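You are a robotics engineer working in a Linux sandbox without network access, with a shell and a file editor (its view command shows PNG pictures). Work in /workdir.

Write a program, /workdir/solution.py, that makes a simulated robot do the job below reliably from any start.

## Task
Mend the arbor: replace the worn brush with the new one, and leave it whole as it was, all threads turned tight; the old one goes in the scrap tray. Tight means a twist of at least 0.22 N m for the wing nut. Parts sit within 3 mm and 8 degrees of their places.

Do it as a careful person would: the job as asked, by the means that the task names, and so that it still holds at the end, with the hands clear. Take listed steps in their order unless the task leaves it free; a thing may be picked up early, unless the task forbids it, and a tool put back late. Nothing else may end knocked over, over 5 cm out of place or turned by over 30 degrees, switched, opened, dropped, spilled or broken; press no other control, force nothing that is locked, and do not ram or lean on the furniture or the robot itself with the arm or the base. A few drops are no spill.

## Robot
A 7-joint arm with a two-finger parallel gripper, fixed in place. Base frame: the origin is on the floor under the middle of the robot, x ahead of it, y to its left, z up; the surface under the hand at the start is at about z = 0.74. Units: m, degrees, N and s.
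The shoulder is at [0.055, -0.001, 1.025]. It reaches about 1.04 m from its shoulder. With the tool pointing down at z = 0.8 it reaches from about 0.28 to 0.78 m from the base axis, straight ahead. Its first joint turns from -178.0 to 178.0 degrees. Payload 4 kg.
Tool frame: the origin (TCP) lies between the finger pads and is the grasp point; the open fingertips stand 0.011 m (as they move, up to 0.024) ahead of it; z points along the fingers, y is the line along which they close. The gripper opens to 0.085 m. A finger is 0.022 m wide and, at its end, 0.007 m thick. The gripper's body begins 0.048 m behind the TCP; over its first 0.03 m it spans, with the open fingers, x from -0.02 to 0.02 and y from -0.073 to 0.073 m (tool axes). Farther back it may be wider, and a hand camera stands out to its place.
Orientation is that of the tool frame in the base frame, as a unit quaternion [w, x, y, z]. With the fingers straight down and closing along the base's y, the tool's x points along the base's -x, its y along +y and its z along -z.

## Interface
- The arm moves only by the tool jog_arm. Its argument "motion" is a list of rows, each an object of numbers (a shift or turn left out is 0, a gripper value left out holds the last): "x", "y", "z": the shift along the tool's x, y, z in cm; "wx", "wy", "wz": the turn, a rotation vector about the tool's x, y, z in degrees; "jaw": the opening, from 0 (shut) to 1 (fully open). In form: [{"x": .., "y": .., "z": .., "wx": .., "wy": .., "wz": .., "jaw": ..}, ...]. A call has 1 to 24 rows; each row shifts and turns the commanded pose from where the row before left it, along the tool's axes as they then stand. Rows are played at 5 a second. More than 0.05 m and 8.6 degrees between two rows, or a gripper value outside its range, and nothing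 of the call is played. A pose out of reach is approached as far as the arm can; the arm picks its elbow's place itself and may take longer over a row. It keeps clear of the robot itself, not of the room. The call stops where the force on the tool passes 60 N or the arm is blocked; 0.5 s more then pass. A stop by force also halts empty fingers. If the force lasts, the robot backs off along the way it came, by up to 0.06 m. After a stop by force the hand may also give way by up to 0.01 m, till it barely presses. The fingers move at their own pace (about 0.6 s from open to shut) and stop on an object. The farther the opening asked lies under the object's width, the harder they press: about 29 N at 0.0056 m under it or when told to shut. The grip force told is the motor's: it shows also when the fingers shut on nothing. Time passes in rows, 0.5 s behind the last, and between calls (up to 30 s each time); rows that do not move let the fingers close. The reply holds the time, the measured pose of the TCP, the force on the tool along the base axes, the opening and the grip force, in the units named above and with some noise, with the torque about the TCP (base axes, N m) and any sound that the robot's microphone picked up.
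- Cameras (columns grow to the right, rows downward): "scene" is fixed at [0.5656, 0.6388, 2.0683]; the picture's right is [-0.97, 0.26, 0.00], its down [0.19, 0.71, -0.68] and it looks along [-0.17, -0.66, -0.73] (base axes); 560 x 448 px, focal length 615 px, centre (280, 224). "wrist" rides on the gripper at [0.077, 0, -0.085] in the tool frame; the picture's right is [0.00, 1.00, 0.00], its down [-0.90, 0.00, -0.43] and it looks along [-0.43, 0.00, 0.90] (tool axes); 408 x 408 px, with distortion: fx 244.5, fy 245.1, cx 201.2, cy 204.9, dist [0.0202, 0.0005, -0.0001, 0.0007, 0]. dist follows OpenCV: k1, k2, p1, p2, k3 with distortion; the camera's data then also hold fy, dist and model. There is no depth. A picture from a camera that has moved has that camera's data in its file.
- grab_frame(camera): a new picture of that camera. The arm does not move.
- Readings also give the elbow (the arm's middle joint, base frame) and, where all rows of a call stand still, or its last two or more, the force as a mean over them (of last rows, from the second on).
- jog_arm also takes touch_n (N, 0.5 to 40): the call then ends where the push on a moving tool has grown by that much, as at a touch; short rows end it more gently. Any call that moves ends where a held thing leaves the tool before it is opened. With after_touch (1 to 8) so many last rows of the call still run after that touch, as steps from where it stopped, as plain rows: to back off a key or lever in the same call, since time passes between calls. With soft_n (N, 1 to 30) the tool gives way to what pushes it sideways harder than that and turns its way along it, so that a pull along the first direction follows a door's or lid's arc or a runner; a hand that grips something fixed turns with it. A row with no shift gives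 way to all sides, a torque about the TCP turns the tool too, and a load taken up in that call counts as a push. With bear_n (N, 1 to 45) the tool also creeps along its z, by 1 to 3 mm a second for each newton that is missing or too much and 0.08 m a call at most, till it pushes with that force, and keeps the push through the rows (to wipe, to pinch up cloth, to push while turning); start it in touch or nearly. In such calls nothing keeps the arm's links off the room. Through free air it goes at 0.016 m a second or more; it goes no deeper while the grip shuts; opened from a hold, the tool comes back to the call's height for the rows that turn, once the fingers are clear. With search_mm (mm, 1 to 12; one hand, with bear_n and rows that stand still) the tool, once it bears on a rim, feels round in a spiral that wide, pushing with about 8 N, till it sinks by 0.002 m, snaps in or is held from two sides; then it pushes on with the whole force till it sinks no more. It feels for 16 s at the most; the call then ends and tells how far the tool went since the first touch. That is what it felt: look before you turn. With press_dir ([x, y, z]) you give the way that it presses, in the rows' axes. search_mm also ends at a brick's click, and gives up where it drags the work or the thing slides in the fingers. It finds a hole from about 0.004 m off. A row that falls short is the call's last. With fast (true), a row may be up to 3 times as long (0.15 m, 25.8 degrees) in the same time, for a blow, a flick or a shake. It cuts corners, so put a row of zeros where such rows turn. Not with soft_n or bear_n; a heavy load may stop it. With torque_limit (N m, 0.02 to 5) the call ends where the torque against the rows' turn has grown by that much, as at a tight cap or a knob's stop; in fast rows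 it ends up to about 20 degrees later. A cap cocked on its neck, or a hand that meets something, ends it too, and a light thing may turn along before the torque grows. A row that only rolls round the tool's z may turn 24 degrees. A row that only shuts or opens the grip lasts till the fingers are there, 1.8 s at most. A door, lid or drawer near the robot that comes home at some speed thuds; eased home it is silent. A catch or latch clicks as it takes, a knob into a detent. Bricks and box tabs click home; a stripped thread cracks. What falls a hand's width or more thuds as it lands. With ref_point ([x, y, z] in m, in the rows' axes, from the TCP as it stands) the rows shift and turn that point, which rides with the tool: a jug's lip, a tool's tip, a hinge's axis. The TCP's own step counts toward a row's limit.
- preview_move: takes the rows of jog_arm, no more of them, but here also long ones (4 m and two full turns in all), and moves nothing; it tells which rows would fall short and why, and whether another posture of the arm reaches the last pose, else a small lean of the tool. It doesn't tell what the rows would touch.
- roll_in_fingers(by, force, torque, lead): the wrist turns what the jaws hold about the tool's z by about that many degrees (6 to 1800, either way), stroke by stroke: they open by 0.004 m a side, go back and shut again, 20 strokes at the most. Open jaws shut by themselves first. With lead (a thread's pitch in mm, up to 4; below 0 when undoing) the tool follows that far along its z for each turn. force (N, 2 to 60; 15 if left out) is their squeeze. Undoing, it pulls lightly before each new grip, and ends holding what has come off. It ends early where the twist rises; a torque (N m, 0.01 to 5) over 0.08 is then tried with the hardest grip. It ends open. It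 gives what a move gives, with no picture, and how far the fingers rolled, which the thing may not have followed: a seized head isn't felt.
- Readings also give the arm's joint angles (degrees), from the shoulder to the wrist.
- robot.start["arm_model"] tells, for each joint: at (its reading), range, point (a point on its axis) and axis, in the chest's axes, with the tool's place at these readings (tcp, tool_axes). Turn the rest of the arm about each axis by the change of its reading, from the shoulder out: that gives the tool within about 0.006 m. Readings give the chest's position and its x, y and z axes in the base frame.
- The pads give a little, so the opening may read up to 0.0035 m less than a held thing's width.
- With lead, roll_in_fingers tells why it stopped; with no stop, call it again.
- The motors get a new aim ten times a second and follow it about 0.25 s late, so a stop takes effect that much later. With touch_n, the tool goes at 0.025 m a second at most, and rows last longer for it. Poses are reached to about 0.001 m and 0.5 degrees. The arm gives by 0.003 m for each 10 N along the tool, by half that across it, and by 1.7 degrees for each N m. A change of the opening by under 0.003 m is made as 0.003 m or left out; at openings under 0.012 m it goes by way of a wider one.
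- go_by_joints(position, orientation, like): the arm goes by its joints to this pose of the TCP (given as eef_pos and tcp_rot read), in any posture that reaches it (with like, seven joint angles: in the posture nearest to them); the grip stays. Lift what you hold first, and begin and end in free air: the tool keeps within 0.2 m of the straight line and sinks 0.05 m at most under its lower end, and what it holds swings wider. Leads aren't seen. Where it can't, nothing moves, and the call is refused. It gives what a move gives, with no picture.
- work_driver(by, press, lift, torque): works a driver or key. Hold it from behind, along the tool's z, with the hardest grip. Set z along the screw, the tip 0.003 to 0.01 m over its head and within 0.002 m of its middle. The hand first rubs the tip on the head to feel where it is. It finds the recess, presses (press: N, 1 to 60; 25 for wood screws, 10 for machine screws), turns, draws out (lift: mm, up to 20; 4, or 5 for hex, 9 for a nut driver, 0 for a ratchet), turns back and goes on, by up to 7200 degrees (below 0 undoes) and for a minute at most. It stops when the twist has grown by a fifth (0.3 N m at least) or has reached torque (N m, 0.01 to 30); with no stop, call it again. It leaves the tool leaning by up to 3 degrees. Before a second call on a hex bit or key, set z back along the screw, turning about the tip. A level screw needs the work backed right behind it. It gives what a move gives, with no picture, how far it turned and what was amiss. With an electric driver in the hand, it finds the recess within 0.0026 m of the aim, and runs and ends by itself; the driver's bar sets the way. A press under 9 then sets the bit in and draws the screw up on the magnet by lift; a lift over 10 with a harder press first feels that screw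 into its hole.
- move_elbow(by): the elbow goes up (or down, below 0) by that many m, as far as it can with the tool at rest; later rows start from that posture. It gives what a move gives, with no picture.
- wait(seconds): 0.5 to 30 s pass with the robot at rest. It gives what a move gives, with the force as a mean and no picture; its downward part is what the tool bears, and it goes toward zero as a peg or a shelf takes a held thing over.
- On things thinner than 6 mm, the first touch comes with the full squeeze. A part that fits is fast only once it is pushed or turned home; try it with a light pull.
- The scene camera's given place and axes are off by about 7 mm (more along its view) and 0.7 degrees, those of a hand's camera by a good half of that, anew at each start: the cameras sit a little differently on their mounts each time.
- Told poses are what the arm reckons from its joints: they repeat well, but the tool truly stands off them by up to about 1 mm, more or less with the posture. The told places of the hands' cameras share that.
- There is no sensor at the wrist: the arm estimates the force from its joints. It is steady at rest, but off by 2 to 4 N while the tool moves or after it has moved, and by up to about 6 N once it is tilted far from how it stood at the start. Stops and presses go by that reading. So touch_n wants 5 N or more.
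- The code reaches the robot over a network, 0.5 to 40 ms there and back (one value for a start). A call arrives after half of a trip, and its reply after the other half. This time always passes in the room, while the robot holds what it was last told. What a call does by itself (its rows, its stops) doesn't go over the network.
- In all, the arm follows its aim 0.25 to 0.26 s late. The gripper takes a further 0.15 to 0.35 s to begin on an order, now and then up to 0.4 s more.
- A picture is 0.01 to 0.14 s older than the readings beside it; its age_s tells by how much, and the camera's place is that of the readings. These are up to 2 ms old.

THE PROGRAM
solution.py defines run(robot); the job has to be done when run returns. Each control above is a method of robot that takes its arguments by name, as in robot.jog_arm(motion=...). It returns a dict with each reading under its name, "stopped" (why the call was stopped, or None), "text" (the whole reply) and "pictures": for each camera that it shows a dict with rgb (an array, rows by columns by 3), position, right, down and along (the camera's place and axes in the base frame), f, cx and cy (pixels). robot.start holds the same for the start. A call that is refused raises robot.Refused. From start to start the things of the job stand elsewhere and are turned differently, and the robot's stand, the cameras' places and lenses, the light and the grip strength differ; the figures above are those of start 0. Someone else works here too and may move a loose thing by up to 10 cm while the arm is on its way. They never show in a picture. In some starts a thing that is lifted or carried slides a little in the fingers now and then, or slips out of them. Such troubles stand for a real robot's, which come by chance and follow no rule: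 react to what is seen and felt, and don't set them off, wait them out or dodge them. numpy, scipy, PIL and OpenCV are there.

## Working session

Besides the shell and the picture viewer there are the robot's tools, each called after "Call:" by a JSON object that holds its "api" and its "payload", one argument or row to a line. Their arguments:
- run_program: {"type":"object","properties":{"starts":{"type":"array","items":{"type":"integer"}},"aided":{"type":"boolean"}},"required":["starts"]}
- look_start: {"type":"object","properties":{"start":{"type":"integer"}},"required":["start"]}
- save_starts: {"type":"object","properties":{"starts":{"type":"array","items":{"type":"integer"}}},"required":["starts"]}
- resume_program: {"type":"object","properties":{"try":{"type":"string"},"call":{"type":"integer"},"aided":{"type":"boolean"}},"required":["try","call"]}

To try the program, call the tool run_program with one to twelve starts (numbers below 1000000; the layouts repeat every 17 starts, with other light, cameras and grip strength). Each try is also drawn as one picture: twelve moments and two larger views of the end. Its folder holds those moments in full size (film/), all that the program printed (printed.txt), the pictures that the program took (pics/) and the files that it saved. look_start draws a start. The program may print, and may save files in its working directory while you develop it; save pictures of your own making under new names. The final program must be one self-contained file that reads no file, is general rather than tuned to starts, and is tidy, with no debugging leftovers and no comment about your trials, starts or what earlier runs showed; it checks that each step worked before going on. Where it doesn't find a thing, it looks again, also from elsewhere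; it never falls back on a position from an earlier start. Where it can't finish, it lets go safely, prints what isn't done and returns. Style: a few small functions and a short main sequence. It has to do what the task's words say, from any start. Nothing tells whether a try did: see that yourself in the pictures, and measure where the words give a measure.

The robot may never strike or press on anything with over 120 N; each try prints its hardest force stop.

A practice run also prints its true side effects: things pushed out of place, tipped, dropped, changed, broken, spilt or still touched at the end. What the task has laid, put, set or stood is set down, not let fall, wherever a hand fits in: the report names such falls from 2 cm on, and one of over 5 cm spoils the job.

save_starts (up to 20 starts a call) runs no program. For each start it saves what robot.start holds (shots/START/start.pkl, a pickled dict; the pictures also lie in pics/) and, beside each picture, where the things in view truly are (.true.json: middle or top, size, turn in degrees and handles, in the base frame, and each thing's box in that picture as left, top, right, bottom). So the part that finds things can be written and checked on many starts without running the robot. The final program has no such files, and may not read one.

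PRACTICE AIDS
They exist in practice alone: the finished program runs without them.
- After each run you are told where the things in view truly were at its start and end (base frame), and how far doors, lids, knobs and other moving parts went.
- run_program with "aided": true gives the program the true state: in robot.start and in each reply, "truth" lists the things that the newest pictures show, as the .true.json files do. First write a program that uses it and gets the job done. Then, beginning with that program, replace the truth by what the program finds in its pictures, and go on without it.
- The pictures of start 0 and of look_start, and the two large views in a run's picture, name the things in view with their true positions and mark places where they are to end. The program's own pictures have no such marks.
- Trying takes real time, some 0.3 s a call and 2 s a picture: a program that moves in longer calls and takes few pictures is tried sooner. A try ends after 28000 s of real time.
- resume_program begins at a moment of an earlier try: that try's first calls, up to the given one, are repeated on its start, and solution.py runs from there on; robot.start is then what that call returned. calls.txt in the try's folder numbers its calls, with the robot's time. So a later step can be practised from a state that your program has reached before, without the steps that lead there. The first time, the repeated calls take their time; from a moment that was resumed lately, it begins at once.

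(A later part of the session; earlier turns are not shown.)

```bash
cd /workdir; ls; ls dev runs; cat dev/base.py; cat dev/ex7.py
```

```text
dev
m.png
ov.py
ov_scene0.png
ov_scene1.png
ov_wrist0.png
ov_wrist1.png
pics
runs
shots
solution.py
start0
dev:
base.py
cam.py
ex1.py
ex2.py
ex3.py
ex4.py
ex5.py
ex6.py
ex7.py
mont.py

runs:
002_start1
003_start2
004_start2
005_start2
006_start2
007_start2
009_start6
010_start6
011_start0
import pickle
import numpy as np, cv2
from scipy.spatial.transform import Rotation as Rot

def tip(w): return np.interp(w,[0,.016,.0325,.039,.0553,.0663,.085],[.0242,.0242,.0235,.023,.020,.0174,.011])
def pose(r):
    w,x,y,z=r['tcp_rot']
    return np.array(r['eef_pos'],float), Rot.from_quat([x,y,z,w]).as_matrix()
def down(yaw,tilt=0):
    R=Rot.from_euler('z',yaw,degrees=True).as_matrix()@np.diag([-1.,1,-1])
    return R@Rot.from_euler('y',tilt,degrees=True).as_matrix()
def yaw_of(R): return np.degrees(np.arctan2(-R[0,1],R[1,1]))
class A:
    def __init__(s,robot):
        s.robot=robot; s.r=robot.start; s.n=0; s.sync(); s.quiet=False
    def sync(s): s.p,s.R=pose(s.r)
    def rows(s,p,R,step=0.04,turn=8.0,jaw=None):
        p0,R0=s.p,s.R
        rv=Rot.from_matrix(R0.T@R).as_rotvec()
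        n=int(max(1,np.ceil(np.linalg.norm(p-p0)/step),np.ceil(np.degrees(np.linalg.norm(rv))/turn)))
        out=[]
        for i in range(n):
            Ri=R0@Rot.from_rotvec(rv*i/n).as_matrix()
            d=Ri.T@(p-p0)/n*100; w=np.degrees(rv)/n
            row=dict(x=d[0],y=d[1],z=d[2],wx=w[0],wy=w[1],wz=w[2])
            if jaw is not None: row['jaw']=jaw
            out.append({k:round(float(v),3 if k=='jaw' else 1 if k[0]=='w' else 2) for k,v in row.items()})
        return out
    def jog(s,rows,**k):
        for i in range(0,len(rows),24):
            s.r=s.robot.jog_arm(motion=rows[i:i+24],**k)
            if s.r['stopped']: break
        p0=s.p.copy()
        for r in rows:
            s.p=s.p+s.R@np.array([r.get(a,0) for a in 'xyz'])/100
            s.R=s.R@Rot.from_rotvec([r.get(a,0) for a in ('wx','wy','wz')],degrees=True).as_matrix()
        if 'bear_n' in k or 'soft_n' in k: s.sync()
        elif s.r['stopped']:
            d=s.p-p0
            if 'row\'s line' in s.r['stopped'] and np.linalg.norm(d)>.003:
                d/=np.linalg.norm(d); s.p=p0+d*((pose(s.r)[0]-p0)@d)
            else: s.sync()
        s.show()
        return s.r
    def show(s):
        if s.quiet: return
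        r=s.r; p,R=pose(r)
        print(r['time_s'],r['eef_pos'],'e',((p-s.p)*1000).round(1),np.degrees(Rot.from_matrix(R@s.R.T).as_rotvec()).round(1),'yaw %.1f'%yaw_of(R),'F',r['force'],'Tz',r['wrist_torque'][2],'w',r['gripper_width'],r['grasp_force'],'el',np.round(r['elbow'],2),r['joint angles'][6],(r['stopped'] or '')[:150],r.get('sound',''))
    def go(s,p,R=None,step=0.04,turn=8.0,jaw=None,**k):
        return s.jog(s.rows(np.array(p,float),s.R if R is None else R,step,turn,jaw),**k)
    def joints(s,p,R,like):
        q=Rot.from_matrix(R).as_quat()
        s.r=s.robot.go_by_joints(position=[float(v) for v in p],orientation=[float(v) for v in (q[3],*q[:3])],like=[float(v) for v in like])
        s.p,s.R=np.array(p,float),R; s.show()
    def pic(s,cam='wrist',tag=''):
        g=s.robot.grab_frame(camera=cam); s.g=g
        pickle.dump({**s.r,**g},open(f'f{s.n:03d}_{tag}.pkl','wb')); s.n+=1
        return g['pictures'][cam]
def truth(r,name):
    c=[t for t in r['truth'] if t['name']==name and 'centre' in t]
    return max(c,key=lambda t:t['centre'][2]) if c else None
def T(a,*names):
    for n in names: 
        t=truth(a.g,n); print('   TRUE',n,t and (t['centre'],t['yaw'],t['tilt'],t['foot_top_z']))
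SH=np.array([.055,0,1.025])
def azim(p): return np.degrees(np.arctan2(p[1],p[0]-SH[0]))
def orient(p,psi):
    az=np.radians(azim(p)); R=down(azim(p)+psi); t=np.array([np.sin(az),-np.cos(az),0])
    for lean in np.arange(0,40,.5):
        Q=Rot.from_rotvec(t*np.radians(lean)).as_matrix()@R
        if np.linalg.norm(np.array(p)-.3095*Q[:,2]-SH)<.722: break
    return Q
def project(cam,P):
    d=np.asarray(P,float)-cam['position']; x=d@cam['right']; y=d@cam['down']; z=d@cam['along']
    x=x/z;y=y/z
    if 'dist' in cam:
        k1,k2,p1,p2,k3=cam['dist']; r2=x*x+y*y; g=1+k1*r2+k2*r2*r2+k3*r2**3
        x,y=x*g+2*p1*x*y+p2*(r2+2*x*x), y*g+p1*(r2+2*y*y)+2*p2*x*y
    return np.stack([cam['cx']+cam['f']*x,cam['cy']+cam.get('fy',cam['f'])*y],-1)
def ortho(cam,c,z,half,res):
    g=np.arange(-half,half+1e-9,res)
    P=np.stack([*np.meshgrid(c[0]+g,c[1]+g),np.full((len(g),)*2,z)],-1)
    m=project(cam,P).astype(np.float32)
    return cv2.remap(cam['rgb'],m[...,0],m[...,1],cv2.INTER_LINEAR).astype(np.float32),P
def spots(cam,c):
    im,P=ortho(cam,c,.74,.35,.004); im=cv2.GaussianBlur(im,(0,0),1)+4
    u=np.log(im[...,0]/im[...,1]); v=np.log(im[...,2]/im[...,1]); L=np.log(im[...,1])
    w=(u>.08)&(u<.6)&(v<-.1)
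    free=w&(abs(u-np.median(u[w]))<.09)&(abs(v-np.median(v[w]))<.15)&(L<np.median(L[w])+.4)
    free=cv2.medianBlur(free.astype(np.uint8),3)
    d=cv2.distanceTransform(free,cv2.DIST_L2,5)*.004
    r=np.hypot(P[...,0]-SH[0],P[...,1]); da=np.hypot(P[...,0]-c[0],P[...,1]-c[1])
    ok=(d>.055)&(r>.30)&(r<.66)&(da>.14)
    out=[]
    for k in range(4):
        i=np.unravel_index(np.argmin(np.where(ok,da-.5*np.minimum(d,.08),9)),ok.shape); out.append(P[i][:2]); print('spot',P[i],ok[i],d[i],da[i])
        ok&=np.linalg.norm(P[...,:2]-out[-1],axis=-1)>.09
    return out
PSI=135
def fly(a,xy,z,psi=PSI,**k):
    p=np.array([xy[0],xy[1],z]); a.go(p,orient(p,psi),step=.03,turn=6,**k)
    if a.r['stopped']: print('STOPPED',a.r['text'].split('\n')[-3:])
def roll(a,deg,dz=0,**k):
    n=int(np.ceil(abs(deg)/12)); zs=np.round(np.linspace(0,-dz*100,n+1),2)
    return a.jog([{'wz':round(-deg/n,1),'z':round(float(zs[i+1]-zs[i]),2)} for i in range(n)],**k)
def snap(a,tag,*names):
    cam=a.pic(tag=tag); p,R=pose(a.r)
    for n in names:
        t=truth(a.g,n)
        print('   SNAP',tag,n,t and (t['centre'],t['yaw'],t['tilt'],'inhand',((np.array(t['centre'])-p)@R*1000).round(1).tolist()),'w',a.r['gripper_width'])
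    return cam
PARTS={'wing nut':(.039,.0103),'clamp washer':(.032,.003),'brass brush':(.058,.006),'worn brush':(.058,.006),'new brush':(.058,.006)}
def park(a,name,xy,floor):
    w,h=PARTS[name]
    fly(a,xy,.925); snap(a,'carried',name)
    fly(a,xy,floor+.03+tip(w)); snap(a,'overspot',name)
    a.go([*xy,floor+.008+tip(w)]); a.go([*xy,floor-.01+tip(w)],step=.0015,touch_n=5)
    a.jog([{'jaw':(w+.014)/.085}]); a.go([*xy,.83]); snap(a,'parked',name); fly(a,xy,.925)
def pick(a,name,xy,psi=PSI):
    w,h=PARTS[name]
    fly(a,xy,.925,psi,jaw=min(1,(w+.02)/.085)); snap(a,'far',name)
    t=truth(a.g,name); c=np.array(t['centre'])
    fly(a,c,.82,psi); snap(a,'near',name)
    t=truth(a.g,name); c=np.array(t['centre'])
    fly(a,c,.82,psi,jaw=min(1,(w+.012)/.085))
    p=np.array([c[0],c[1],c[2]-h+.001+tip(w)]); R=orient(p+[0,0,.03],psi); p=c+(p-c)[2]*-R[:,2]
    a.go(p+[0,0,.02],R); a.go(p,step=.002,touch_n=6); a.jog([{'jaw':0}]); snap(a,'gripped',name)
    a.go(p+[0,0,.03],step=.01); snap(a,'lifted',name)
    fly(a,c,.925,psi)
def mount(a,name,c,zc):
    w,h=PARTS[name]
    fly(a,c,.925); snap(a,'overarbor',name)
    p,R=pose(a.r); t=truth(a.g,name); off=np.array(t['centre'])-p
    a.go([c[0]-off[0],c[1]-off[1],.868+.003+h-off[2]]); snap(a,'attip',name)
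    a.go([c[0]-off[0],c[1]-off[1],zc-.003-off[2]],step=.002,touch_n=6)
    if a.p[2]>zc+.002-off[2]:
        print('SEARCH'); a.jog([{}]*2,bear_n=8,search_mm=4); print(a.r['text'].split('\n')[-3:])
        a.go([a.p[0],a.p[1],zc-.003-off[2]],step=.002,touch_n=6)
    snap(a,'seated',name)
def run(robot):
    a=A(robot)
    c=np.array(truth(robot.start,'wing nut')['centre']); ny=truth(robot.start,'wing nut')['yaw']
    nb=np.array(truth(robot.start,'new brush')['centre'])
    az=azim(c); d=np.array([np.cos(np.radians(az)),np.sin(np.radians(az)),0]); r=np.hypot(c[0]-SH[0],c[1])
    a.joints(SH+d*min(r,.45)+[0,0,.125],down(az+180),[az,15,0,75,0,90,0])
    cam=snap(a,'survey'); S=spots(cam,c)
    im,P=ortho(a.pic('scene'),c,.76,.5,.004); red=cv2.medianBlur((im[...,0]>1.9*im[...,1]+10).astype(np.uint8),5); tray=P[red>0].mean(0); print('tray',tray)
    fly(a,c,.98,180); snap(a,'arbor')
    for psi,z in ((180,.93),(180,.905),(90,.905),(270,.905)):
        fly(a,c,z,psi); snap(a,'cal')
    psi=(ny-az-60)%180+60
    fly(a,c,.905,psi,jaw=.62); z=.8605+tip(.016); a.go([c[0],c[1],z])
    for k in range(15):
        a.jog([{'jaw':0}]); roll(a,270-psi,(270-psi)/360*.00125); psi=90
        if k>=9:
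            z0=a.r['eef_pos'][2]; a.go(a.p+[0,0,.003],touch_n=10); free=a.r['eef_pos'][2]-z0>.0015; a.go(a.p-[0,0,.003])
            if free: break
        a.quiet=True; a.jog([{'jaw':.62}]); roll(a,-180); a.quiet=False
    print('strokes',k+1); roll(a,-45); a.jog([{'jaw':.62}]); roll(a,-90); snap(a,'loose','wing nut')
    a.go([c[0],c[1],.8675+tip(.039)]); a.jog([{'jaw':0}]); snap(a,'gripped','wing nut')
    a.go([c[0],c[1],.925],step=.01); snap(a,'lifted','wing nut'); park(a,'wing nut',S[0],.74)
    for name,zt,xy,floor in (('clamp washer',.8525,S[1],.74),('brass brush',.841,S[2],.74),('worn brush',.828,tray[:2],.744)):
        w,h=PARTS[name]
        fly(a,c,.925,jaw=(w+.014)/.085); snap(a,'onarbor',name)
        a.go([c[0],c[1],zt+tip(w)]); a.jog([{'jaw':0}]); snap(a,'gripped',name)
        a.go([c[0],c[1],.925],step=.01); snap(a,'lifted',name); park(a,name,xy,floor)
    fly(a,c,.925); snap(a,'bare')
    for name,xy,zc in (('new brush',nb,.834),('brass brush',S[2],.846),('clamp washer',S[1],.855)):
        pick(a,name,xy); mount(a,name,c,zc)
        a.jog([{'jaw':(PARTS[name][0]+.014)/.085}]); a.go([c[0],c[1],.925]); snap(a,'mounted',name)
    pick(a,'wing nut',S[0]); mount(a,'wing nut',c,.876)
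    roll(a,-45,-.0005); a.jog([{'jaw':.62}]); snap(a,'started','wing nut'); roll(a,90)
    z=.868+tip(.016); a.go([c[0],c[1],z]); psi=180
    for k in range(18):
        a.jog([{'jaw':0}]); roll(a,90-psi,(90-psi)/360*.00125,torque_limit=.25); psi=270
        if a.r['stopped']: break
        a.quiet=True; a.jog([{'jaw':.62}]); roll(a,180); a.quiet=False
    snap(a,'seat','wing nut')
    for k in range(8):
        roll(a,-3); snap(a,'tight','wing nut') if k%2 else None
    a.jog([{'jaw':.62}]); a.go([c[0],c[1],.925]); snap(a,'end','wing nut')
```

```bash
cd /workdir; cat dev/cam.py dev/mont.py; cat shots/0/pics/*.true.json | head -150; ls runs/011_start0 | head -100
```

```text
import numpy as np, cv2, pickle
def project(cam,P):
    P=np.asarray(P,float)
    d=P-cam['position']; x=d@cam['right']; y=d@cam['down']; z=d@cam['along']
    x=x/z;y=y/z
    if 'dist' in cam:
        k1,k2,p1,p2,k3=cam['dist']; r2=x*x+y*y; g=1+k1*r2+k2*r2*r2+k3*r2**3
        x,y=x*g+2*p1*x*y+p2*(r2+2*x*x), y*g+p1*(r2+2*y*y)+2*p2*x*y
    return np.stack([cam['cx']+cam['f']*x,cam['cy']+cam.get('fy',cam['f'])*y],-1)
def plane(cam,o,u,v,half,res):
    g=np.arange(-half,half+1e-9,res)
    P=np.asarray(o)+g[None,:,None]*np.asarray(u)+g[:,None,None]*np.asarray(v)
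    m=project(cam,P).astype(np.float32)
    return cv2.remap(cam['rgb'],m[...,0],m[...,1],cv2.INTER_CUBIC)
def grid(im,half,res,step=.005):
    im=im.copy()
    for t in np.arange(-half,half,step):
        i=int(round((t+half)/res)); c=(255,0,0) if abs(t)<1e-6 else (0,255,255)
        im[i,::6]=c; im[::6,i]=c
    return im
import sys,glob,cv2,numpy as np
def mont(ims,cols,out):
    ims=list(ims)
    while len(ims)%cols: ims.append(ims[0]*0)
    cv2.imwrite(out,np.vstack([np.hstack(ims[i:i+cols]) for i in range(0,len(ims),cols)]))
if __name__=='__main__':
    d=sys.argv[1]; cols=int(sys.argv[2]); sc=float(sys.argv[3])
    fs=sorted(glob.glob(d+'/pics/*wrist.png'))
    if len(sys.argv)>4: fs=fs[int(sys.argv[4]):int(sys.argv[5])]
    ims=[]
    for f in fs:
        a=cv2.resize(cv2.imread(f),None,fx=sc,fy=sc,interpolation=cv2.INTER_CUBIC); cv2.putText(a,f.split('/')[-1][:3],(5,20),0,.7,(0,0,255),2); ims.append(a)
    mont(ims,cols,'m.png')
{"time_s": 0.0, "things": [{"name": "arbor vise", "centre": [0.399, -0.517, 0.804], "size": [0.186, 0.09, 0.128], "yaw": -98.0, "tilt": 0, "foot_top_z": [0.74, 0.868], "box": [222, 213, 257, 272]}, {"name": "new brush", "centre": [0.515, -0.287, 0.755], "size": [0.058, 0.058, 0.012], "yaw": -153.0, "tilt": 0, "foot_top_z": [0.749, 0.761], "box": [202, 306, 225, 326]}, {"name": "brass brush", "centre": [0.4, -0.509, 0.846], "size": [0.058, 0.058, 0.012], "yaw": -98.0, "tilt": 0, "foot_top_z": [0.84, 0.852], "box": [227, 215, 248, 232]}, {"name": "clamp washer", "centre": [0.4, -0.509, 0.855], "size": [0.032, 0.032, 0.006], "yaw": -98.0, "tilt": 0, "foot_top_z": [0.852, 0.858], "box": [231, 216, 243, 225]}, {"name": "wing nut", "centre": [0.4, -0.509, 0.868], "size": [0.039, 0.016, 0.021], "yaw": -98.0, "tilt": 0, "foot_top_z": [0.858, 0.878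], "box": [234, 210, 240, 222]}, {"name": "worn brush", "centre": [0.4, -0.509, 0.834], "size": [0.058, 0.058, 0.012], "yaw": -98.0, "tilt": 0, "foot_top_z": [0.828, 0.84], "box": [228, 225, 248, 234]}, {"name": "scrap tray", "top": [0.144, -0.613, 0.744], "size": [0.128, 0.098], "yaw": -150.0}, {"name": "scrap tray", "centre": [0.144, -0.613, 0.757], "size": [0.14, 0.11, 0.035], "yaw": -150.0, "tilt": 0, "foot_top_z": [0.74, 0.775], "box": [287, 180, 343, 226]}]}{"time_s": 0.0, "things": [{"name": "arbor vise", "centre": [0.399, -0.517, 0.804], "size": [0.186, 0.09, 0.128], "yaw": -98.0, "tilt": 0, "foot_top_z": [0.74, 0.868], "box": [98, 238, 196, 312]}, {"name": "new brush", "centre": [0.515, -0.287, 0.755], "size": [0.058, 0.058, 0.012], "yaw": -153.0, "tilt": 0, "foot_top_z": [0.749, 0.761], "box": [244, 296, 270, 318]}, {"name": "brass brush", "centre": [0.4, -0.509, 0.846], "size": [0.058, 0.058, 0.012], "yaw": -98.0, "tilt": 0, "foot_top_z": [0.84, 0.852], "box": [123, 285, 158, 314]}, {"name": "clamp washer", "centre": [0.4, -0.509, 0.855], "size": [0.032, 0.032, 0.006], "yaw": -98.0, "tilt": 0, "foot_top_z": [0.852, 0.858], "box": [129, 296, 150, 309]}, {"name": "wing nut", "centre": [0.4, -0.509, 0.868], "size": [0.039, 0.016, 0.021], "yaw": -98.0, "tilt": 0, "foot_top_z": [0.858, 0.878], "box": [124, 302, 149, 318]}, {"name": "worn brush", "centre": [0.4, -0.509, 0.834], "size": [0.058, 0.058, 0.012], "yaw": -98.0, "tilt": 0, "foot_top_z": [0.828, 0.84], "box": [126, 279, 160, 300]}, {"name": "scrap tray", "top": [0.144, -0.613, 0.744], "size": [0.128, 0.098], "yaw": -150.0}, {"name": "scrap tray", "centre": [0.144, -0.613, 0.757], "size": [0.14, 0.11, 0.035], "yaw": -150.0, "tilt": 0, "foot_top_z": [0.74, 0.775], "box": [2, 70, 124, 188]}]}calls.txt
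f000_survey.pkl
f001_.pkl
f002_arbor.pkl
f003_cal.pkl
f004_cal.pkl
f005_cal.pkl
f006_cal.pkl
f007_loose.pkl
f008_gripped.pkl
f009_lifted.pkl
f010_carried.pkl
f011_overspot.pkl
f012_parked.pkl
f013_onarbor.pkl
f014_gripped.pkl
f015_lifted.pkl
f016_carried.pkl
f017_overspot.pkl
f018_parked.pkl
f019_onarbor.pkl
f020_gripped.pkl
f021_lifted.pkl
f022_carried.pkl
f023_overspot.pkl
f024_parked.pkl
f025_onarbor.pkl
f026_gripped.pkl
f027_lifted.pkl
f028_carried.pkl
f029_overspot.pkl
f030_parked.pkl
f031_bare.pkl
f032_far.pkl
f033_near.pkl
f034_gripped.pkl
f035_lifted.pkl
f036_overarbor.pkl
f037_attip.pkl
f038_seated.pkl
f039_mounted.pkl
f040_far.pkl
f041_near.pkl
f042_gripped.pkl
f043_lifted.pkl
f044_overarbor.pkl
f045_attip.pkl
f046_seated.pkl
f047_mounted.pkl
f048_far.pkl
f049_near.pkl
f050_gripped.pkl
f051_lifted.pkl
f052_overarbor.pkl
f053_attip.pkl
f054_seated.pkl
f055_mounted.pkl
f056_far.pkl
f057_near.pkl
f058_gripped.pkl
f059_lifted.pkl
f060_overarbor.pkl
f061_attip.pkl
f062_seated.pkl
f063_started.pkl
f064_seat.pkl
f065_tight.pkl
f066_tight.pkl
f067_tight.pkl
f068_tight.pkl
f069_end.pkl
film
film.png
pics
printed.txt
solution.py
```

View /workdir/start0/pics/000_scene.png

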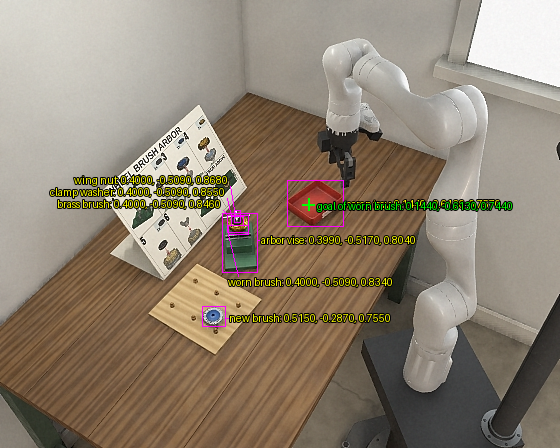

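```bash
cd /workdir; python3 dev/mont.py runs/011_start0 4 1 0 16; cut -c1-230 runs/011_start0/printed.txt | head -90
```

```text
6.0 [0.3076, -0.3723, 1.1502] e [0.1 0.2 0.2] [0.1 0.1 0.1] yaw 124.2 F [-0.7, -0.5, 0.2] Tz -0.03 w 0.0851 0.0 el [ 0.14 -0.11  1.42] 2.8  
spot [ 0.262 -0.483  0.74 ] True 0.09200001 0.14042791745233552
spot [ 0.306 -0.403  0.74 ] True 0.060725596 0.14167568598739885
spot [ 0.274 -0.575  0.74 ] True 0.057550393 0.14223923509355604
spot [ 0.214 -0.403  0.74 ] True 0.14387599 0.21408409562599467
tray [ 0.12966869 -0.61005811  0.76      ]
8.2 [0.4002, -0.5094, 0.9808] e [ 0.3 -0.5  0.4] [ 0.3  0.3 -0.1] yaw 124.1 F [-0.9, 0.0, 1.3] Tz -0.11 w 0.0851 0.0 el [ 0.24 -0.24  1.32] 3.5  
9.1 [0.4003, -0.5089, 0.9293] e [ 0.2  0.2 -0.7] [0.1 0.2 0.1] yaw 124.2 F [0.2, -0.7, 0.6] Tz -0.08 w 0.0851 0.1 el [ 0.24 -0.25  1.31] 3.9  
9.8 [0.4007, -0.5096, 0.9051] e [ 0.7 -0.6  0.1] [0.1 0.1 0.1] yaw 124.2 F [-0.2, 0.1, 0.7] Tz -0.18 w 0.0851 0.1 el [ 0.24 -0.25  1.31] 4.0  
13.3 [0.3997, -0.509, 0.9047] e [-0.3 -0.  -0.3] [ 0.   0.  -0.2] yaw 34.0 F [0.8, 0.3, 0.3] Tz 0.01 w 0.0851 0.1 el [ 0.29 -0.23  1.3 ] -76.7  
19.2 [0.4, -0.5087, 0.905] e [0.  0.3 0. ] [-0.3 -0.1 58. ] yaw -87.9 F [0.5, 0.5, -0.1] Tz -0.1 w 0.0851 0.1 el [ 0.41 -0.21  1.12] -174.9  
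20.4 [0.4012, -0.5074, 0.904] e [ 1.2  1.6 -1. ] [-4.000e-01 -1.000e-01 -1.709e+02] yaw -87.9 F [0.1, 0.6, 0.9] Tz -0.18 w 0.0531 0.0 el [ 0.41 -0.21  1.11] -175.4  
21.1 [0.4009, -0.5076, 0.8848] e [0.9 1.4 0.1] [  -0.2    0.  -170.9] yaw -87.9 F [0.7, -0.7, -0.9] Tz -0.01 w 0.0531 0.0 el [ 0.42 -0.2   1.12] -174.8  
22.6 [0.4002, -0.5077, 0.884] e [ 0.2  1.3 -0.7] [  -0.5    0.  -170.9] yaw -87.9 F [-2.0, 0.1, -0.8] Tz 0.02 w 0.0156 28.7 el [ 0.42 -0.2   1.12] -174.7  
25.5 [0.3994, -0.51, 0.8841] e [-0.6 -1.  -1.1] [  -0.4   -0.5 -170.9] yaw 44.2 F [-2.6, -3.1, -0.9] Tz -0.07 w 0.0147 28.5 el [ 0.41 -0.2   1.16] -44.0  
31.8 [0.4002, -0.5074, 0.8845] e [ 0.2  1.6 -0.7] [  -0.4    0.  -124.1] yaw -89.1 F [-0.7, -0.8, 0.8] Tz -0.14 w 0.0368 28.7 el [ 0.42 -0.21  1.1 ] -175.6  
33.1 [0.3993, -0.5083, 0.8847] e [0. 0. 0.] [0. 0. 0.] yaw -43.8 F [-2.2, -2.3, -1.4] Tz 0.03 w 0.0147 28.6 el [ 0.4  -0.19  1.18] -133.5 stopped in row 4: the held thing left the tool; the commanded pose is now the measured one 
37.0 [0.4002, -0.5084, 0.8851] e [ 0.9 -0.1  0.4] [  0.7   0.5 134.9] yaw -88.9 F [2.1, -0.9, -1.0] Tz 0.04 w 0.0147 28.2 el [ 0.42 -0.2   1.11] -175.5  
40.5 [0.4003, -0.5101, 0.8857] e [ 1.  -1.8  0.4] [  0.4   1.  135.1] yaw 91.3 F [1.8, -4.7, 0.4] Tz 0.0 w 0.0147 29.0 el [ 0.34 -0.21  1.26] -9.6  
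47.7 [0.4004, -0.5079, 0.8849] e [ 1.1  0.4 -0.4] [  0.9   0.7 134.9] yaw -88.9 F [-1.2, 0.1, 0.4] Tz -0.02 w 0.0147 29.1 el [ 0.42 -0.2   1.12] -175.7  
51.2 [0.4003, -0.5107, 0.8855] e [ 1.  -2.4 -0.4] [  0.7   0.8 135.6] yaw 91.8 F [1.8, -4.8, -1.1] Tz -0.06 w 0.0147 29.0 el [ 0.33 -0.21  1.27] -10.2  
58.0 [0.4003, -0.508, 0.8853] e [ 1.   0.3 -0.6] [  0.9   0.7 134.9] yaw -88.9 F [0.4, -1.6, -0.4] Tz 0.11 w 0.0147 28.8 el [ 0.42 -0.2   1.12] -175.6  
61.6 [0.4005, -0.5106, 0.8859] e [ 1.2 -2.3 -0.6] [  0.5   0.8 135.1] yaw 91.3 F [1.4, -4.7, -0.6] Tz -0.26 w 0.0147 29.2 el [ 0.33 -0.21  1.27] -10.3  
68.7 [0.4002, -0.508, 0.8865] e [0.9 0.3 0. ] [  0.7   0.7 135.2] yaw -88.5 F [0.9, -0.6, 0.7] Tz -0.08 w 0.0147 29.2 el [ 0.42 -0.2   1.12] -175.2  
72.2 [0.4002, -0.5107, 0.8871] e [ 0.9 -2.4  0. ] [  0.6   0.7 135.5] yaw 91.7 F [1.6, -4.9, -1.5] Tz -0.03 w 0.0147 28.7 el [ 0.34 -0.21  1.27] -9.8  
79.5 [0.4004, -0.5074, 0.8873] e [1.1 0.9 0.2] [  0.7   0.7 135.4] yaw -88.4 F [2.1, -0.6, 0.4] Tz -0.08 w 0.0147 28.7 el [ 0.42 -0.2   1.12] -175.0  
83.2 [0.4004, -0.511, 0.8881] e [ 1.1 -2.7  0.4] [  0.6   1.  135.6] yaw 91.8 F [0.6, -6.6, 0.7] Tz -0.04 w 0.0147 28.8 el [ 0.34 -0.21  1.27] -9.9  
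90.3 [0.4003, -0.5083, 0.8875] e [ 1.  -0.  -0.2] [  0.8   0.5 135.2] yaw -88.5 F [0.0, 0.4, -0.7] Tz -0.05 w 0.0147 28.9 el [ 0.42 -0.2   1.12] -175.4  
93.8 [0.4005, -0.5105, 0.8882] e [ 1.2 -2.2 -0.1] [  0.5   0.8 135.4] yaw 91.6 F [2.5, -3.4, -1.8] Tz -0.04 w 0.0147 29.0 el [ 0.34 -0.21  1.26] -9.5  
100.7 [0.4004, -0.5079, 0.8875] e [ 1.1  0.4 -0.8] [  1.1   0.7 135.2] yaw -88.5 F [3.0, 0.0, -0.7] Tz -0.03 w 0.0147 28.1 el [ 0.42 -0.2   1.11] -175.4  
104.2 [0.4002, -0.5105, 0.8884] e [ 0.9 -2.2 -0.5] [  0.5   0.8 135.2] yaw 91.5 F [-0.6, -4.4, 0.7] Tz 0.0 w 0.0147 29.0 el [ 0.34 -0.21  1.26] -9.2  
111.1 [0.4003, -0.5078, 0.8885] e [ 1.   0.5 -0.4] [  0.9   0.7 135.2] yaw -88.5 F [1.7, -1.0, 0.1] Tz -0.15 w 0.0147 28.8 el [ 0.42 -0.2   1.11] -175.5  
114.6 [0.4003, -0.5106, 0.889] e [ 1.  -2.3 -0.5] [  0.7   0.8 135.2] yaw 91.5 F [-1.1, -5.4, -0.5] Tz -0.12 w 0.0147 28.4 el [ 0.34 -0.21  1.26] -9.3  
115.3 [0.4003, -0.5105, 0.8891] e [ 1.  -2.2 -3.4] [  0.6   1.  135.4] yaw 91.6 F [0.0, -7.0, -4.1] Tz -0.11 w 0.0147 28.4 el [ 0.34 -0.21  1.26] -8.9  
116.0 [0.4003, -0.5105, 0.889] e [ 1.  -2.2 -0.5] [  0.4   1.  135.4] yaw 91.6 F [-0.6, -5.9, -0.3] Tz -0.12 w 0.0147 28.7 el [ 0.34 -0.21  1.26] -8.9  
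122.9 [0.3998, -0.5075, 0.8897] e [0.5 0.8 0.2] [  0.6   0.7 135.2] yaw -88.5 F [2.0, -0.4, 2.2] Tz 0.05 w 0.0147 29.0 el [ 0.42 -0.2   1.11] -175.1  
126.4 [0.4004, -0.511, 0.8905] e [ 1.1 -2.7  0.4] [  0.6   0.7 135.6] yaw 91.8 F [0.0, -4.1, 1.7] Tz -0.26 w 0.0147 29.0 el [ 0.33 -0.21  1.27] -10.7  
127.1 [0.4004, -0.511, 0.8905] e [ 1.1 -2.7 -2.6] [  0.8   0.8 135.6] yaw 91.8 F [1.8, -6.3, -3.4] Tz -0.27 w 0.0147 28.4 el [ 0.33 -0.21  1.27] -10.7  
127.8 [0.4004, -0.511, 0.8905] e [ 1.1 -2.7  0.4] [  0.8   0.8 135.6] yaw 91.8 F [-0.1, -4.5, -0.1] Tz -0.26 w 0.0147 28.9 el [ 0.33 -0.21  1.27] -10.8  
134.9 [0.4001, -0.5078, 0.8894] e [ 0.8  0.5 -0.7] [  0.6   0.7 135.2] yaw -88.5 F [-0.2, -1.2, -1.7] Tz 0.06 w 0.0147 28.6 el [ 0.42 -0.21  1.11] -175.0  
138.4 [0.4002, -0.5105, 0.8901] e [ 0.9 -2.2 -0.6] [  0.3   0.8 135.4] yaw 91.6 F [3.0, -4.5, -1.2] Tz -0.26 w 0.0147 28.8 el [ 0.34 -0.21  1.26] -9.3  
139.1 [0.4002, -0.5105, 0.8901] e [ 0.8 -2.2 -3.6] [  0.5   0.8 135.4] yaw 91.6 F [3.1, -5.5, -5.8] Tz -0.25 w 0.0147 29.1 el [ 0.34 -0.21  1.26] -9.4  
139.8 [0.4003, -0.5105, 0.8901] e [ 1.  -2.2 -0.6] [  0.5   0.8 135.4] yaw 91.6 F [2.8, -4.3, -1.4] Tz -0.26 w 0.0147 28.5 el [ 0.34 -0.21  1.26] -9.4  
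146.8 [0.4003, -0.5078, 0.8898] e [ 1.   0.5 -0.9] [  0.9   0.6 135.1] yaw -88.7 F [2.0, -0.6, 0.3] Tz -0.11 w 0.0147 28.7 el [ 0.42 -0.2   1.11] -175.5  
150.3 [0.4, -0.5102, 0.8917] e [ 0.7 -1.9  0.4] [  0.8   0.8 135.5] yaw 91.7 F [1.4, -5.7, 0.0] Tz -0.04 w 0.0147 29.0 el [ 0.33 -0.21  1.27] -10.8  
151.0 [0.3998, -0.5082, 0.8942] e [ 0.4  0.1 -0.1] [  1.1   0.4 135.2] yaw 91.5 F [-1.2, -1.4, 0.0] Tz -0.13 w 0.0147 29.2 el [ 0.33 -0.21  1.27] -11.2  
151.7 [0.3998, -0.5085, 0.8934] e [ 0.5 -0.2  2.1] [  0.9   0.3 135. ] yaw 91.2 F [-0.7, -0.1, 3.6] Tz -0.07 w 0.0147 29.2 el [ 0.33 -0.21  1.27] -11.3  
strokes 13
153.1 [0.3998, -0.5086, 0.8933] e [ 0.5 -0.3  2. ] [  0.6   0.6 135.1] yaw 46.5 F [0.4, 0.3, 3.3] Tz -0.19 w 0.0147 28.3 el [ 0.35 -0.2   1.25] -52.2  
154.3 [0.3996, -0.5087, 0.891] e [ 0.3 -0.4 -0.3] [  0.4   0.6 135. ] yaw 46.4 F [-0.5, -0.1, 0.5] Tz -0.02 w 0.0531 0.1 el [ 0.35 -0.2   1.25] -52.1  
156.5 [0.3991, -0.5084, 0.8914] e [-0.2 -0.1  0.1] [  0.5   0.7 135. ] yaw -43.2 F [0.3, 0.2, -2.4] Tz -0.07 w 0.0531 0.0 el [ 0.38 -0.19  1.22] -135.9  
   SNAP loose wing nut ([0.4, -0.509, 0.876], -108.0, 0, 'inhand', [-1.0, 0.3, 15.4]) w 0.0531
157.2 [0.3995, -0.5075, 0.8905] e [-0.5  1.5  0. ] [  0.5   0.7 135.2] yaw -43.0 F [0.4, 1.0, -1.4] Tz -0.04 w 0.0531 0.1 el [ 0.38 -0.19  1.22] -135.6  
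158.8 [0.3988, -0.5079, 0.8911] e [-1.2  1.1  0.6] [  0.9   0.6 134.5] yaw -43.7 F [-1.3, -0.6, 1.0] Tz -0.32 w 0.0352 28.5 el [ 0.38 -0.19  1.22] -136.6  
   SNAP gripped wing nut ([0.4, -0.509, 0.876], -105.0, 0, 'inhand', [-1.7, 0.2, 15.1]) w 0.0352
159.9 [0.4002, -0.5071, 0.9185] e [0. 0. 0.] [0. 0. 0.] yaw -43.2 F [-0.3, -0.7, -1.0] Tz -0.1 w 0.0191 2.5 el [ 0.37 -0.19  1.23] -137.4 stopped in row 4: the held thing left the tool; the commanded pose is now the measured one 
   SNAP lifted wing nut ([0.401, -0.509, 0.876], -16.0, 0, 'inhand', [-1.8, -0.5, 42.5]) w 0.0191
164.2 [0.2612, -0.4835, 0.9251] e [-0.4  0.4  0.1] [ 0.1 -0.1  0. ] yaw 69.0 F [-0.4, -0.2, 0.2] Tz -0.2 w 0.0 23.0 el [ 0.28 -0.18  1.33] -16.6  
   SNAP carried wing nut ([0.401, -0.509, 0.876], -16.0, 0, 'inhand', [-26.6, -139.6, 49.1]) w 0.0
165.9 [0.2615, -0.4819, 0.7926] e [-0.5  1.1 -0.4] [-0.1  0.1  0.1] yaw 68.5 F [-0.6, -0.8, -0.8] Tz -0.23 w 0.0 23.3 el [ 0.31 -0.23  1.28] -10.3  
   SNAP overspot wing nut ([0.401, -0.509, 0.876], -16.0, 0, 'inhand', [-25.8, -139.6, -83.6]) w 0.0
166.6 [0.2613, -0.4825, 0.7711] e [-0.7  0.5  0.1] [-0.1  0.1 -0. ] yaw 68.4 F [0.3, -0.8, -0.5] Tz -0.08 w 0.0 23.0 el [ 0.31 -0.23  1.27] -9.3  
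168.5 [0.2622, -0.4828, 0.7639] e [0.2 0.2 0. ] [-0.1  0.1  0.1] yaw 68.5 F [-1.8, -0.9, 0.7] Tz -0.06 w 0.0 23.5 el [ 0.31 -0.24  1.26] -9.0 stopped in row 7: the force on the tool changed by as much as was asked; the commanded p
169.8 [0.2622, -0.4828, 0.7641] e [0.2 0.2 0.2] [-0.1  0.1  0.1] yaw 68.5 F [-2.0, -1.2, 0.1] Tz -0.06 w 0.0529 0.0 el [ 0.31 -0.24  1.26] -9.0  
170.9 [0.2625, -0.4826, 0.8305] e [0.5 0.5 0.4] [-0.3 -0.   0.1] yaw 68.5 F [-0.9, -1.3, -0.4] Tz -0.06 w 0.0529 0.0 el [ 0.3  -0.21  1.3 ] -12.8  
   SNAP parked wing nut ([0.401, -0.509, 0.876], -16.0, 0, 'inhand', [-26.0, -138.6, -45.3]) w 0.0529
172.2 [0.262, -0.4829, 0.9252] e [-0.   0.2  0.3] [ 0.2 -0.2 -0. ] yaw 68.0 F [0.1, -0.5, -2.7] Tz -0.04 w 0.0529 0.1 el [ 0.28 -0.19  1.33] -17.5  
173.7 [0.4005, -0.5091, 0.9252] e [ 0.5 -0.   0.3] [0.2 0.5 0.1] yaw 79.1 F [-1.8, 0.0, -0.3] Tz -0.14 w 0.046 0.1 el [ 0.32 -0.21  1.28] -25.1  
   SNAP onarbor clamp washer ([0.4, -0.509, 0.855], -98.0, 0, 'inhand', [0.1, -0.1, 70.2]) w 0.046
174.6 [0.4003, -0.5092, 0.8768] e [ 0.3 -0.2  0.7] [ 0.1  0.2 -0.1] yaw 79.0 F [-1.1, -0.4, 0.7] Tz -0.06 w 0.046 0.1 el [ 0.33 -0.21  1.26] -22.8  
175.8 [0.4001, -0.509, 0.8766] e [0.1 0.  0.5] [ 0.1  0.2 -0.1] yaw 79.0 F [-0.7, 0.1, 0.3] Tz -0.02 w 0.0384 28.9 el [ 0.33 -0.21  1.26] -22.7  
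   SNAP gripped clamp washer ([0.4, -0.509, 0.855], -98.0, 0, 'inhand', [0.1, 0.0, 21.6]) w 0.0384
177.3 [0.3998, -0.5088, 0.9256] e [-0.2  0.3  0.5] [ 0.1  0.2 -0.1] yaw 79.0 F [-0.7, -0.2, -0.9] Tz -0.11 w 0.0384 29.0 el [ 0.32 -0.21  1.28] -24.7  
   SNAP lifted clamp washer ([0.4, -0.509, 0.855], -98.0, 0, 'inhand', [0.3, -0.5, 70.6]) w 0.0384
178.9 [0.3058, -0.4021, 0.9247] e [-0.1  1.  -0.5] [-0.   0.3  0.1] yaw 77.1 F [-0.6, -0.7, -0.7] Tz -0.17 w 0.0384 28.8 el [ 0.28 -0.12  1.36] -16.9  
   SNAP carried clamp washer ([0.4, -0.509, 0.855], -98.0, 0, 'inhand', [83.1, -116.1, 69.1]) w 0.0384
180.5 [0.3057, -0.4028, 0.7935] e [-0.2  0.2 -0.2] [-0.   0.2  0.1] yaw 77.1 F [-3.1, -1.6, 0.8] Tz -0.02 w 0.0384 28.5 el [ 0.32 -0.17  1.31] -8.3  
   SNAP overspot clamp washer ([0.4, -0.509, 0.855], -98.0, 0, 'inhand', [82.5, -115.5, -61.8]) w 0.0384
181.3 [0.3056, -0.4022, 0.7715] e [-0.4  0.8 -0.1] [-0.   0.2  0.1] yaw 77.1 F [-0.8, -0.7, 1.4] Tz -0.04 w 0.0384 28.2 el [ 0.33 -0.18  1.3 ] -6.8  
183.8 [0.3057, -0.4032, 0.7629] e [-0.3 -0.2 -0. ] [-0.2  0.  -0.1] yaw 76.9 F [-1.0, -0.8, 0.2] Tz 0.0 w 0.0384 28.9 el [ 0.33 -0.18  1.29] -6.2 stopped in row 10: the force on the tool changed by as much as was asked; the comman
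184.9 [0.3059, -0.4032, 0.7629] e [-0.1 -0.2 -0. ] [-0.2  0.  -0.1] yaw 76.9 F [-0.8, -0.8, -0.2] Tz -0.01 w 0.046 0.0 el [ 0.33 -0.18  1.29] -6.2  
185.8 [0.306, -0.403, 0.8307] e [0.  0.1 0.8] [-0.1 -0.1 -0.1] yaw 76.9 F [-0.1, 0.0, -0.4] Tz -0.15 w 0.046 0.1 el [ 0.31 -0.15  1.33] -11.2  
   SNAP parked clamp washer ([0.4, -0.509, 0.855], -98.0, 0, 'inhand', [82.0, -115.6, -24.0]) w 0.046
187.1 [0.3061, -0.4023, 0.9255] e [0.1 0.8 0.4] [-0.2  0.  -0.1] yaw 76.9 F [-0.4, -0.2, -0.9] Tz -0.08 w 0.046 0.1 el [ 0.28 -0.12  1.37] -17.7  
188.8 [0.3994, -0.509, 0.9247] e [-0.5  0.1 -0.3] [ 0.1 -0.  -0.3] yaw 78.7 F [-1.2, -0.1, 0.0] Tz -0.04 w 0.072 0.1 el [ 0.32 -0.21  1.28] -25.0  
   SNAP onarbor brass brush ([0.4, -0.509, 0.846], -98.0, 0, 'inhand', [0.1, -0.6, 78.7]) w 0.072
189.7 [0.3995, -0.5088, 0.8603] e [-0.5  0.2 -0.1] [ 0.2 -0.1 -0.3] yaw 78.7 F [-0.1, -2.0, -1.1] Tz -0.26 w 0.072 0.0 el [ 0.33 -0.22  1.26] -22.9  
191.5 [0.4, -0.5087, 0.8602] e [ 0.   0.3 -0.2] [ 0.1 -0.2 -0.1] yaw 79.0 F [-0.7, -2.1, -1.4] Tz -0.11 w 0.058 28.2 el [ 0.34 -0.21  1.26] -21.9  
   SNAP gripped brass brush ([0.4, -0.509, 0.846], -98.0, 1, 'inhand', [0.3, -0.0, 14.2]) w 0.058
193.4 [0.3995, -0.5086, 0.9252] e [-0.4  0.5  0.4] [ 0.1 -0.2 -0.1] yaw 79.0 F [-0.8, -1.5, -1.5] Tz 0.02 w 0.058 28.7 el [ 0.32 -0.21  1.28] -24.5  
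```

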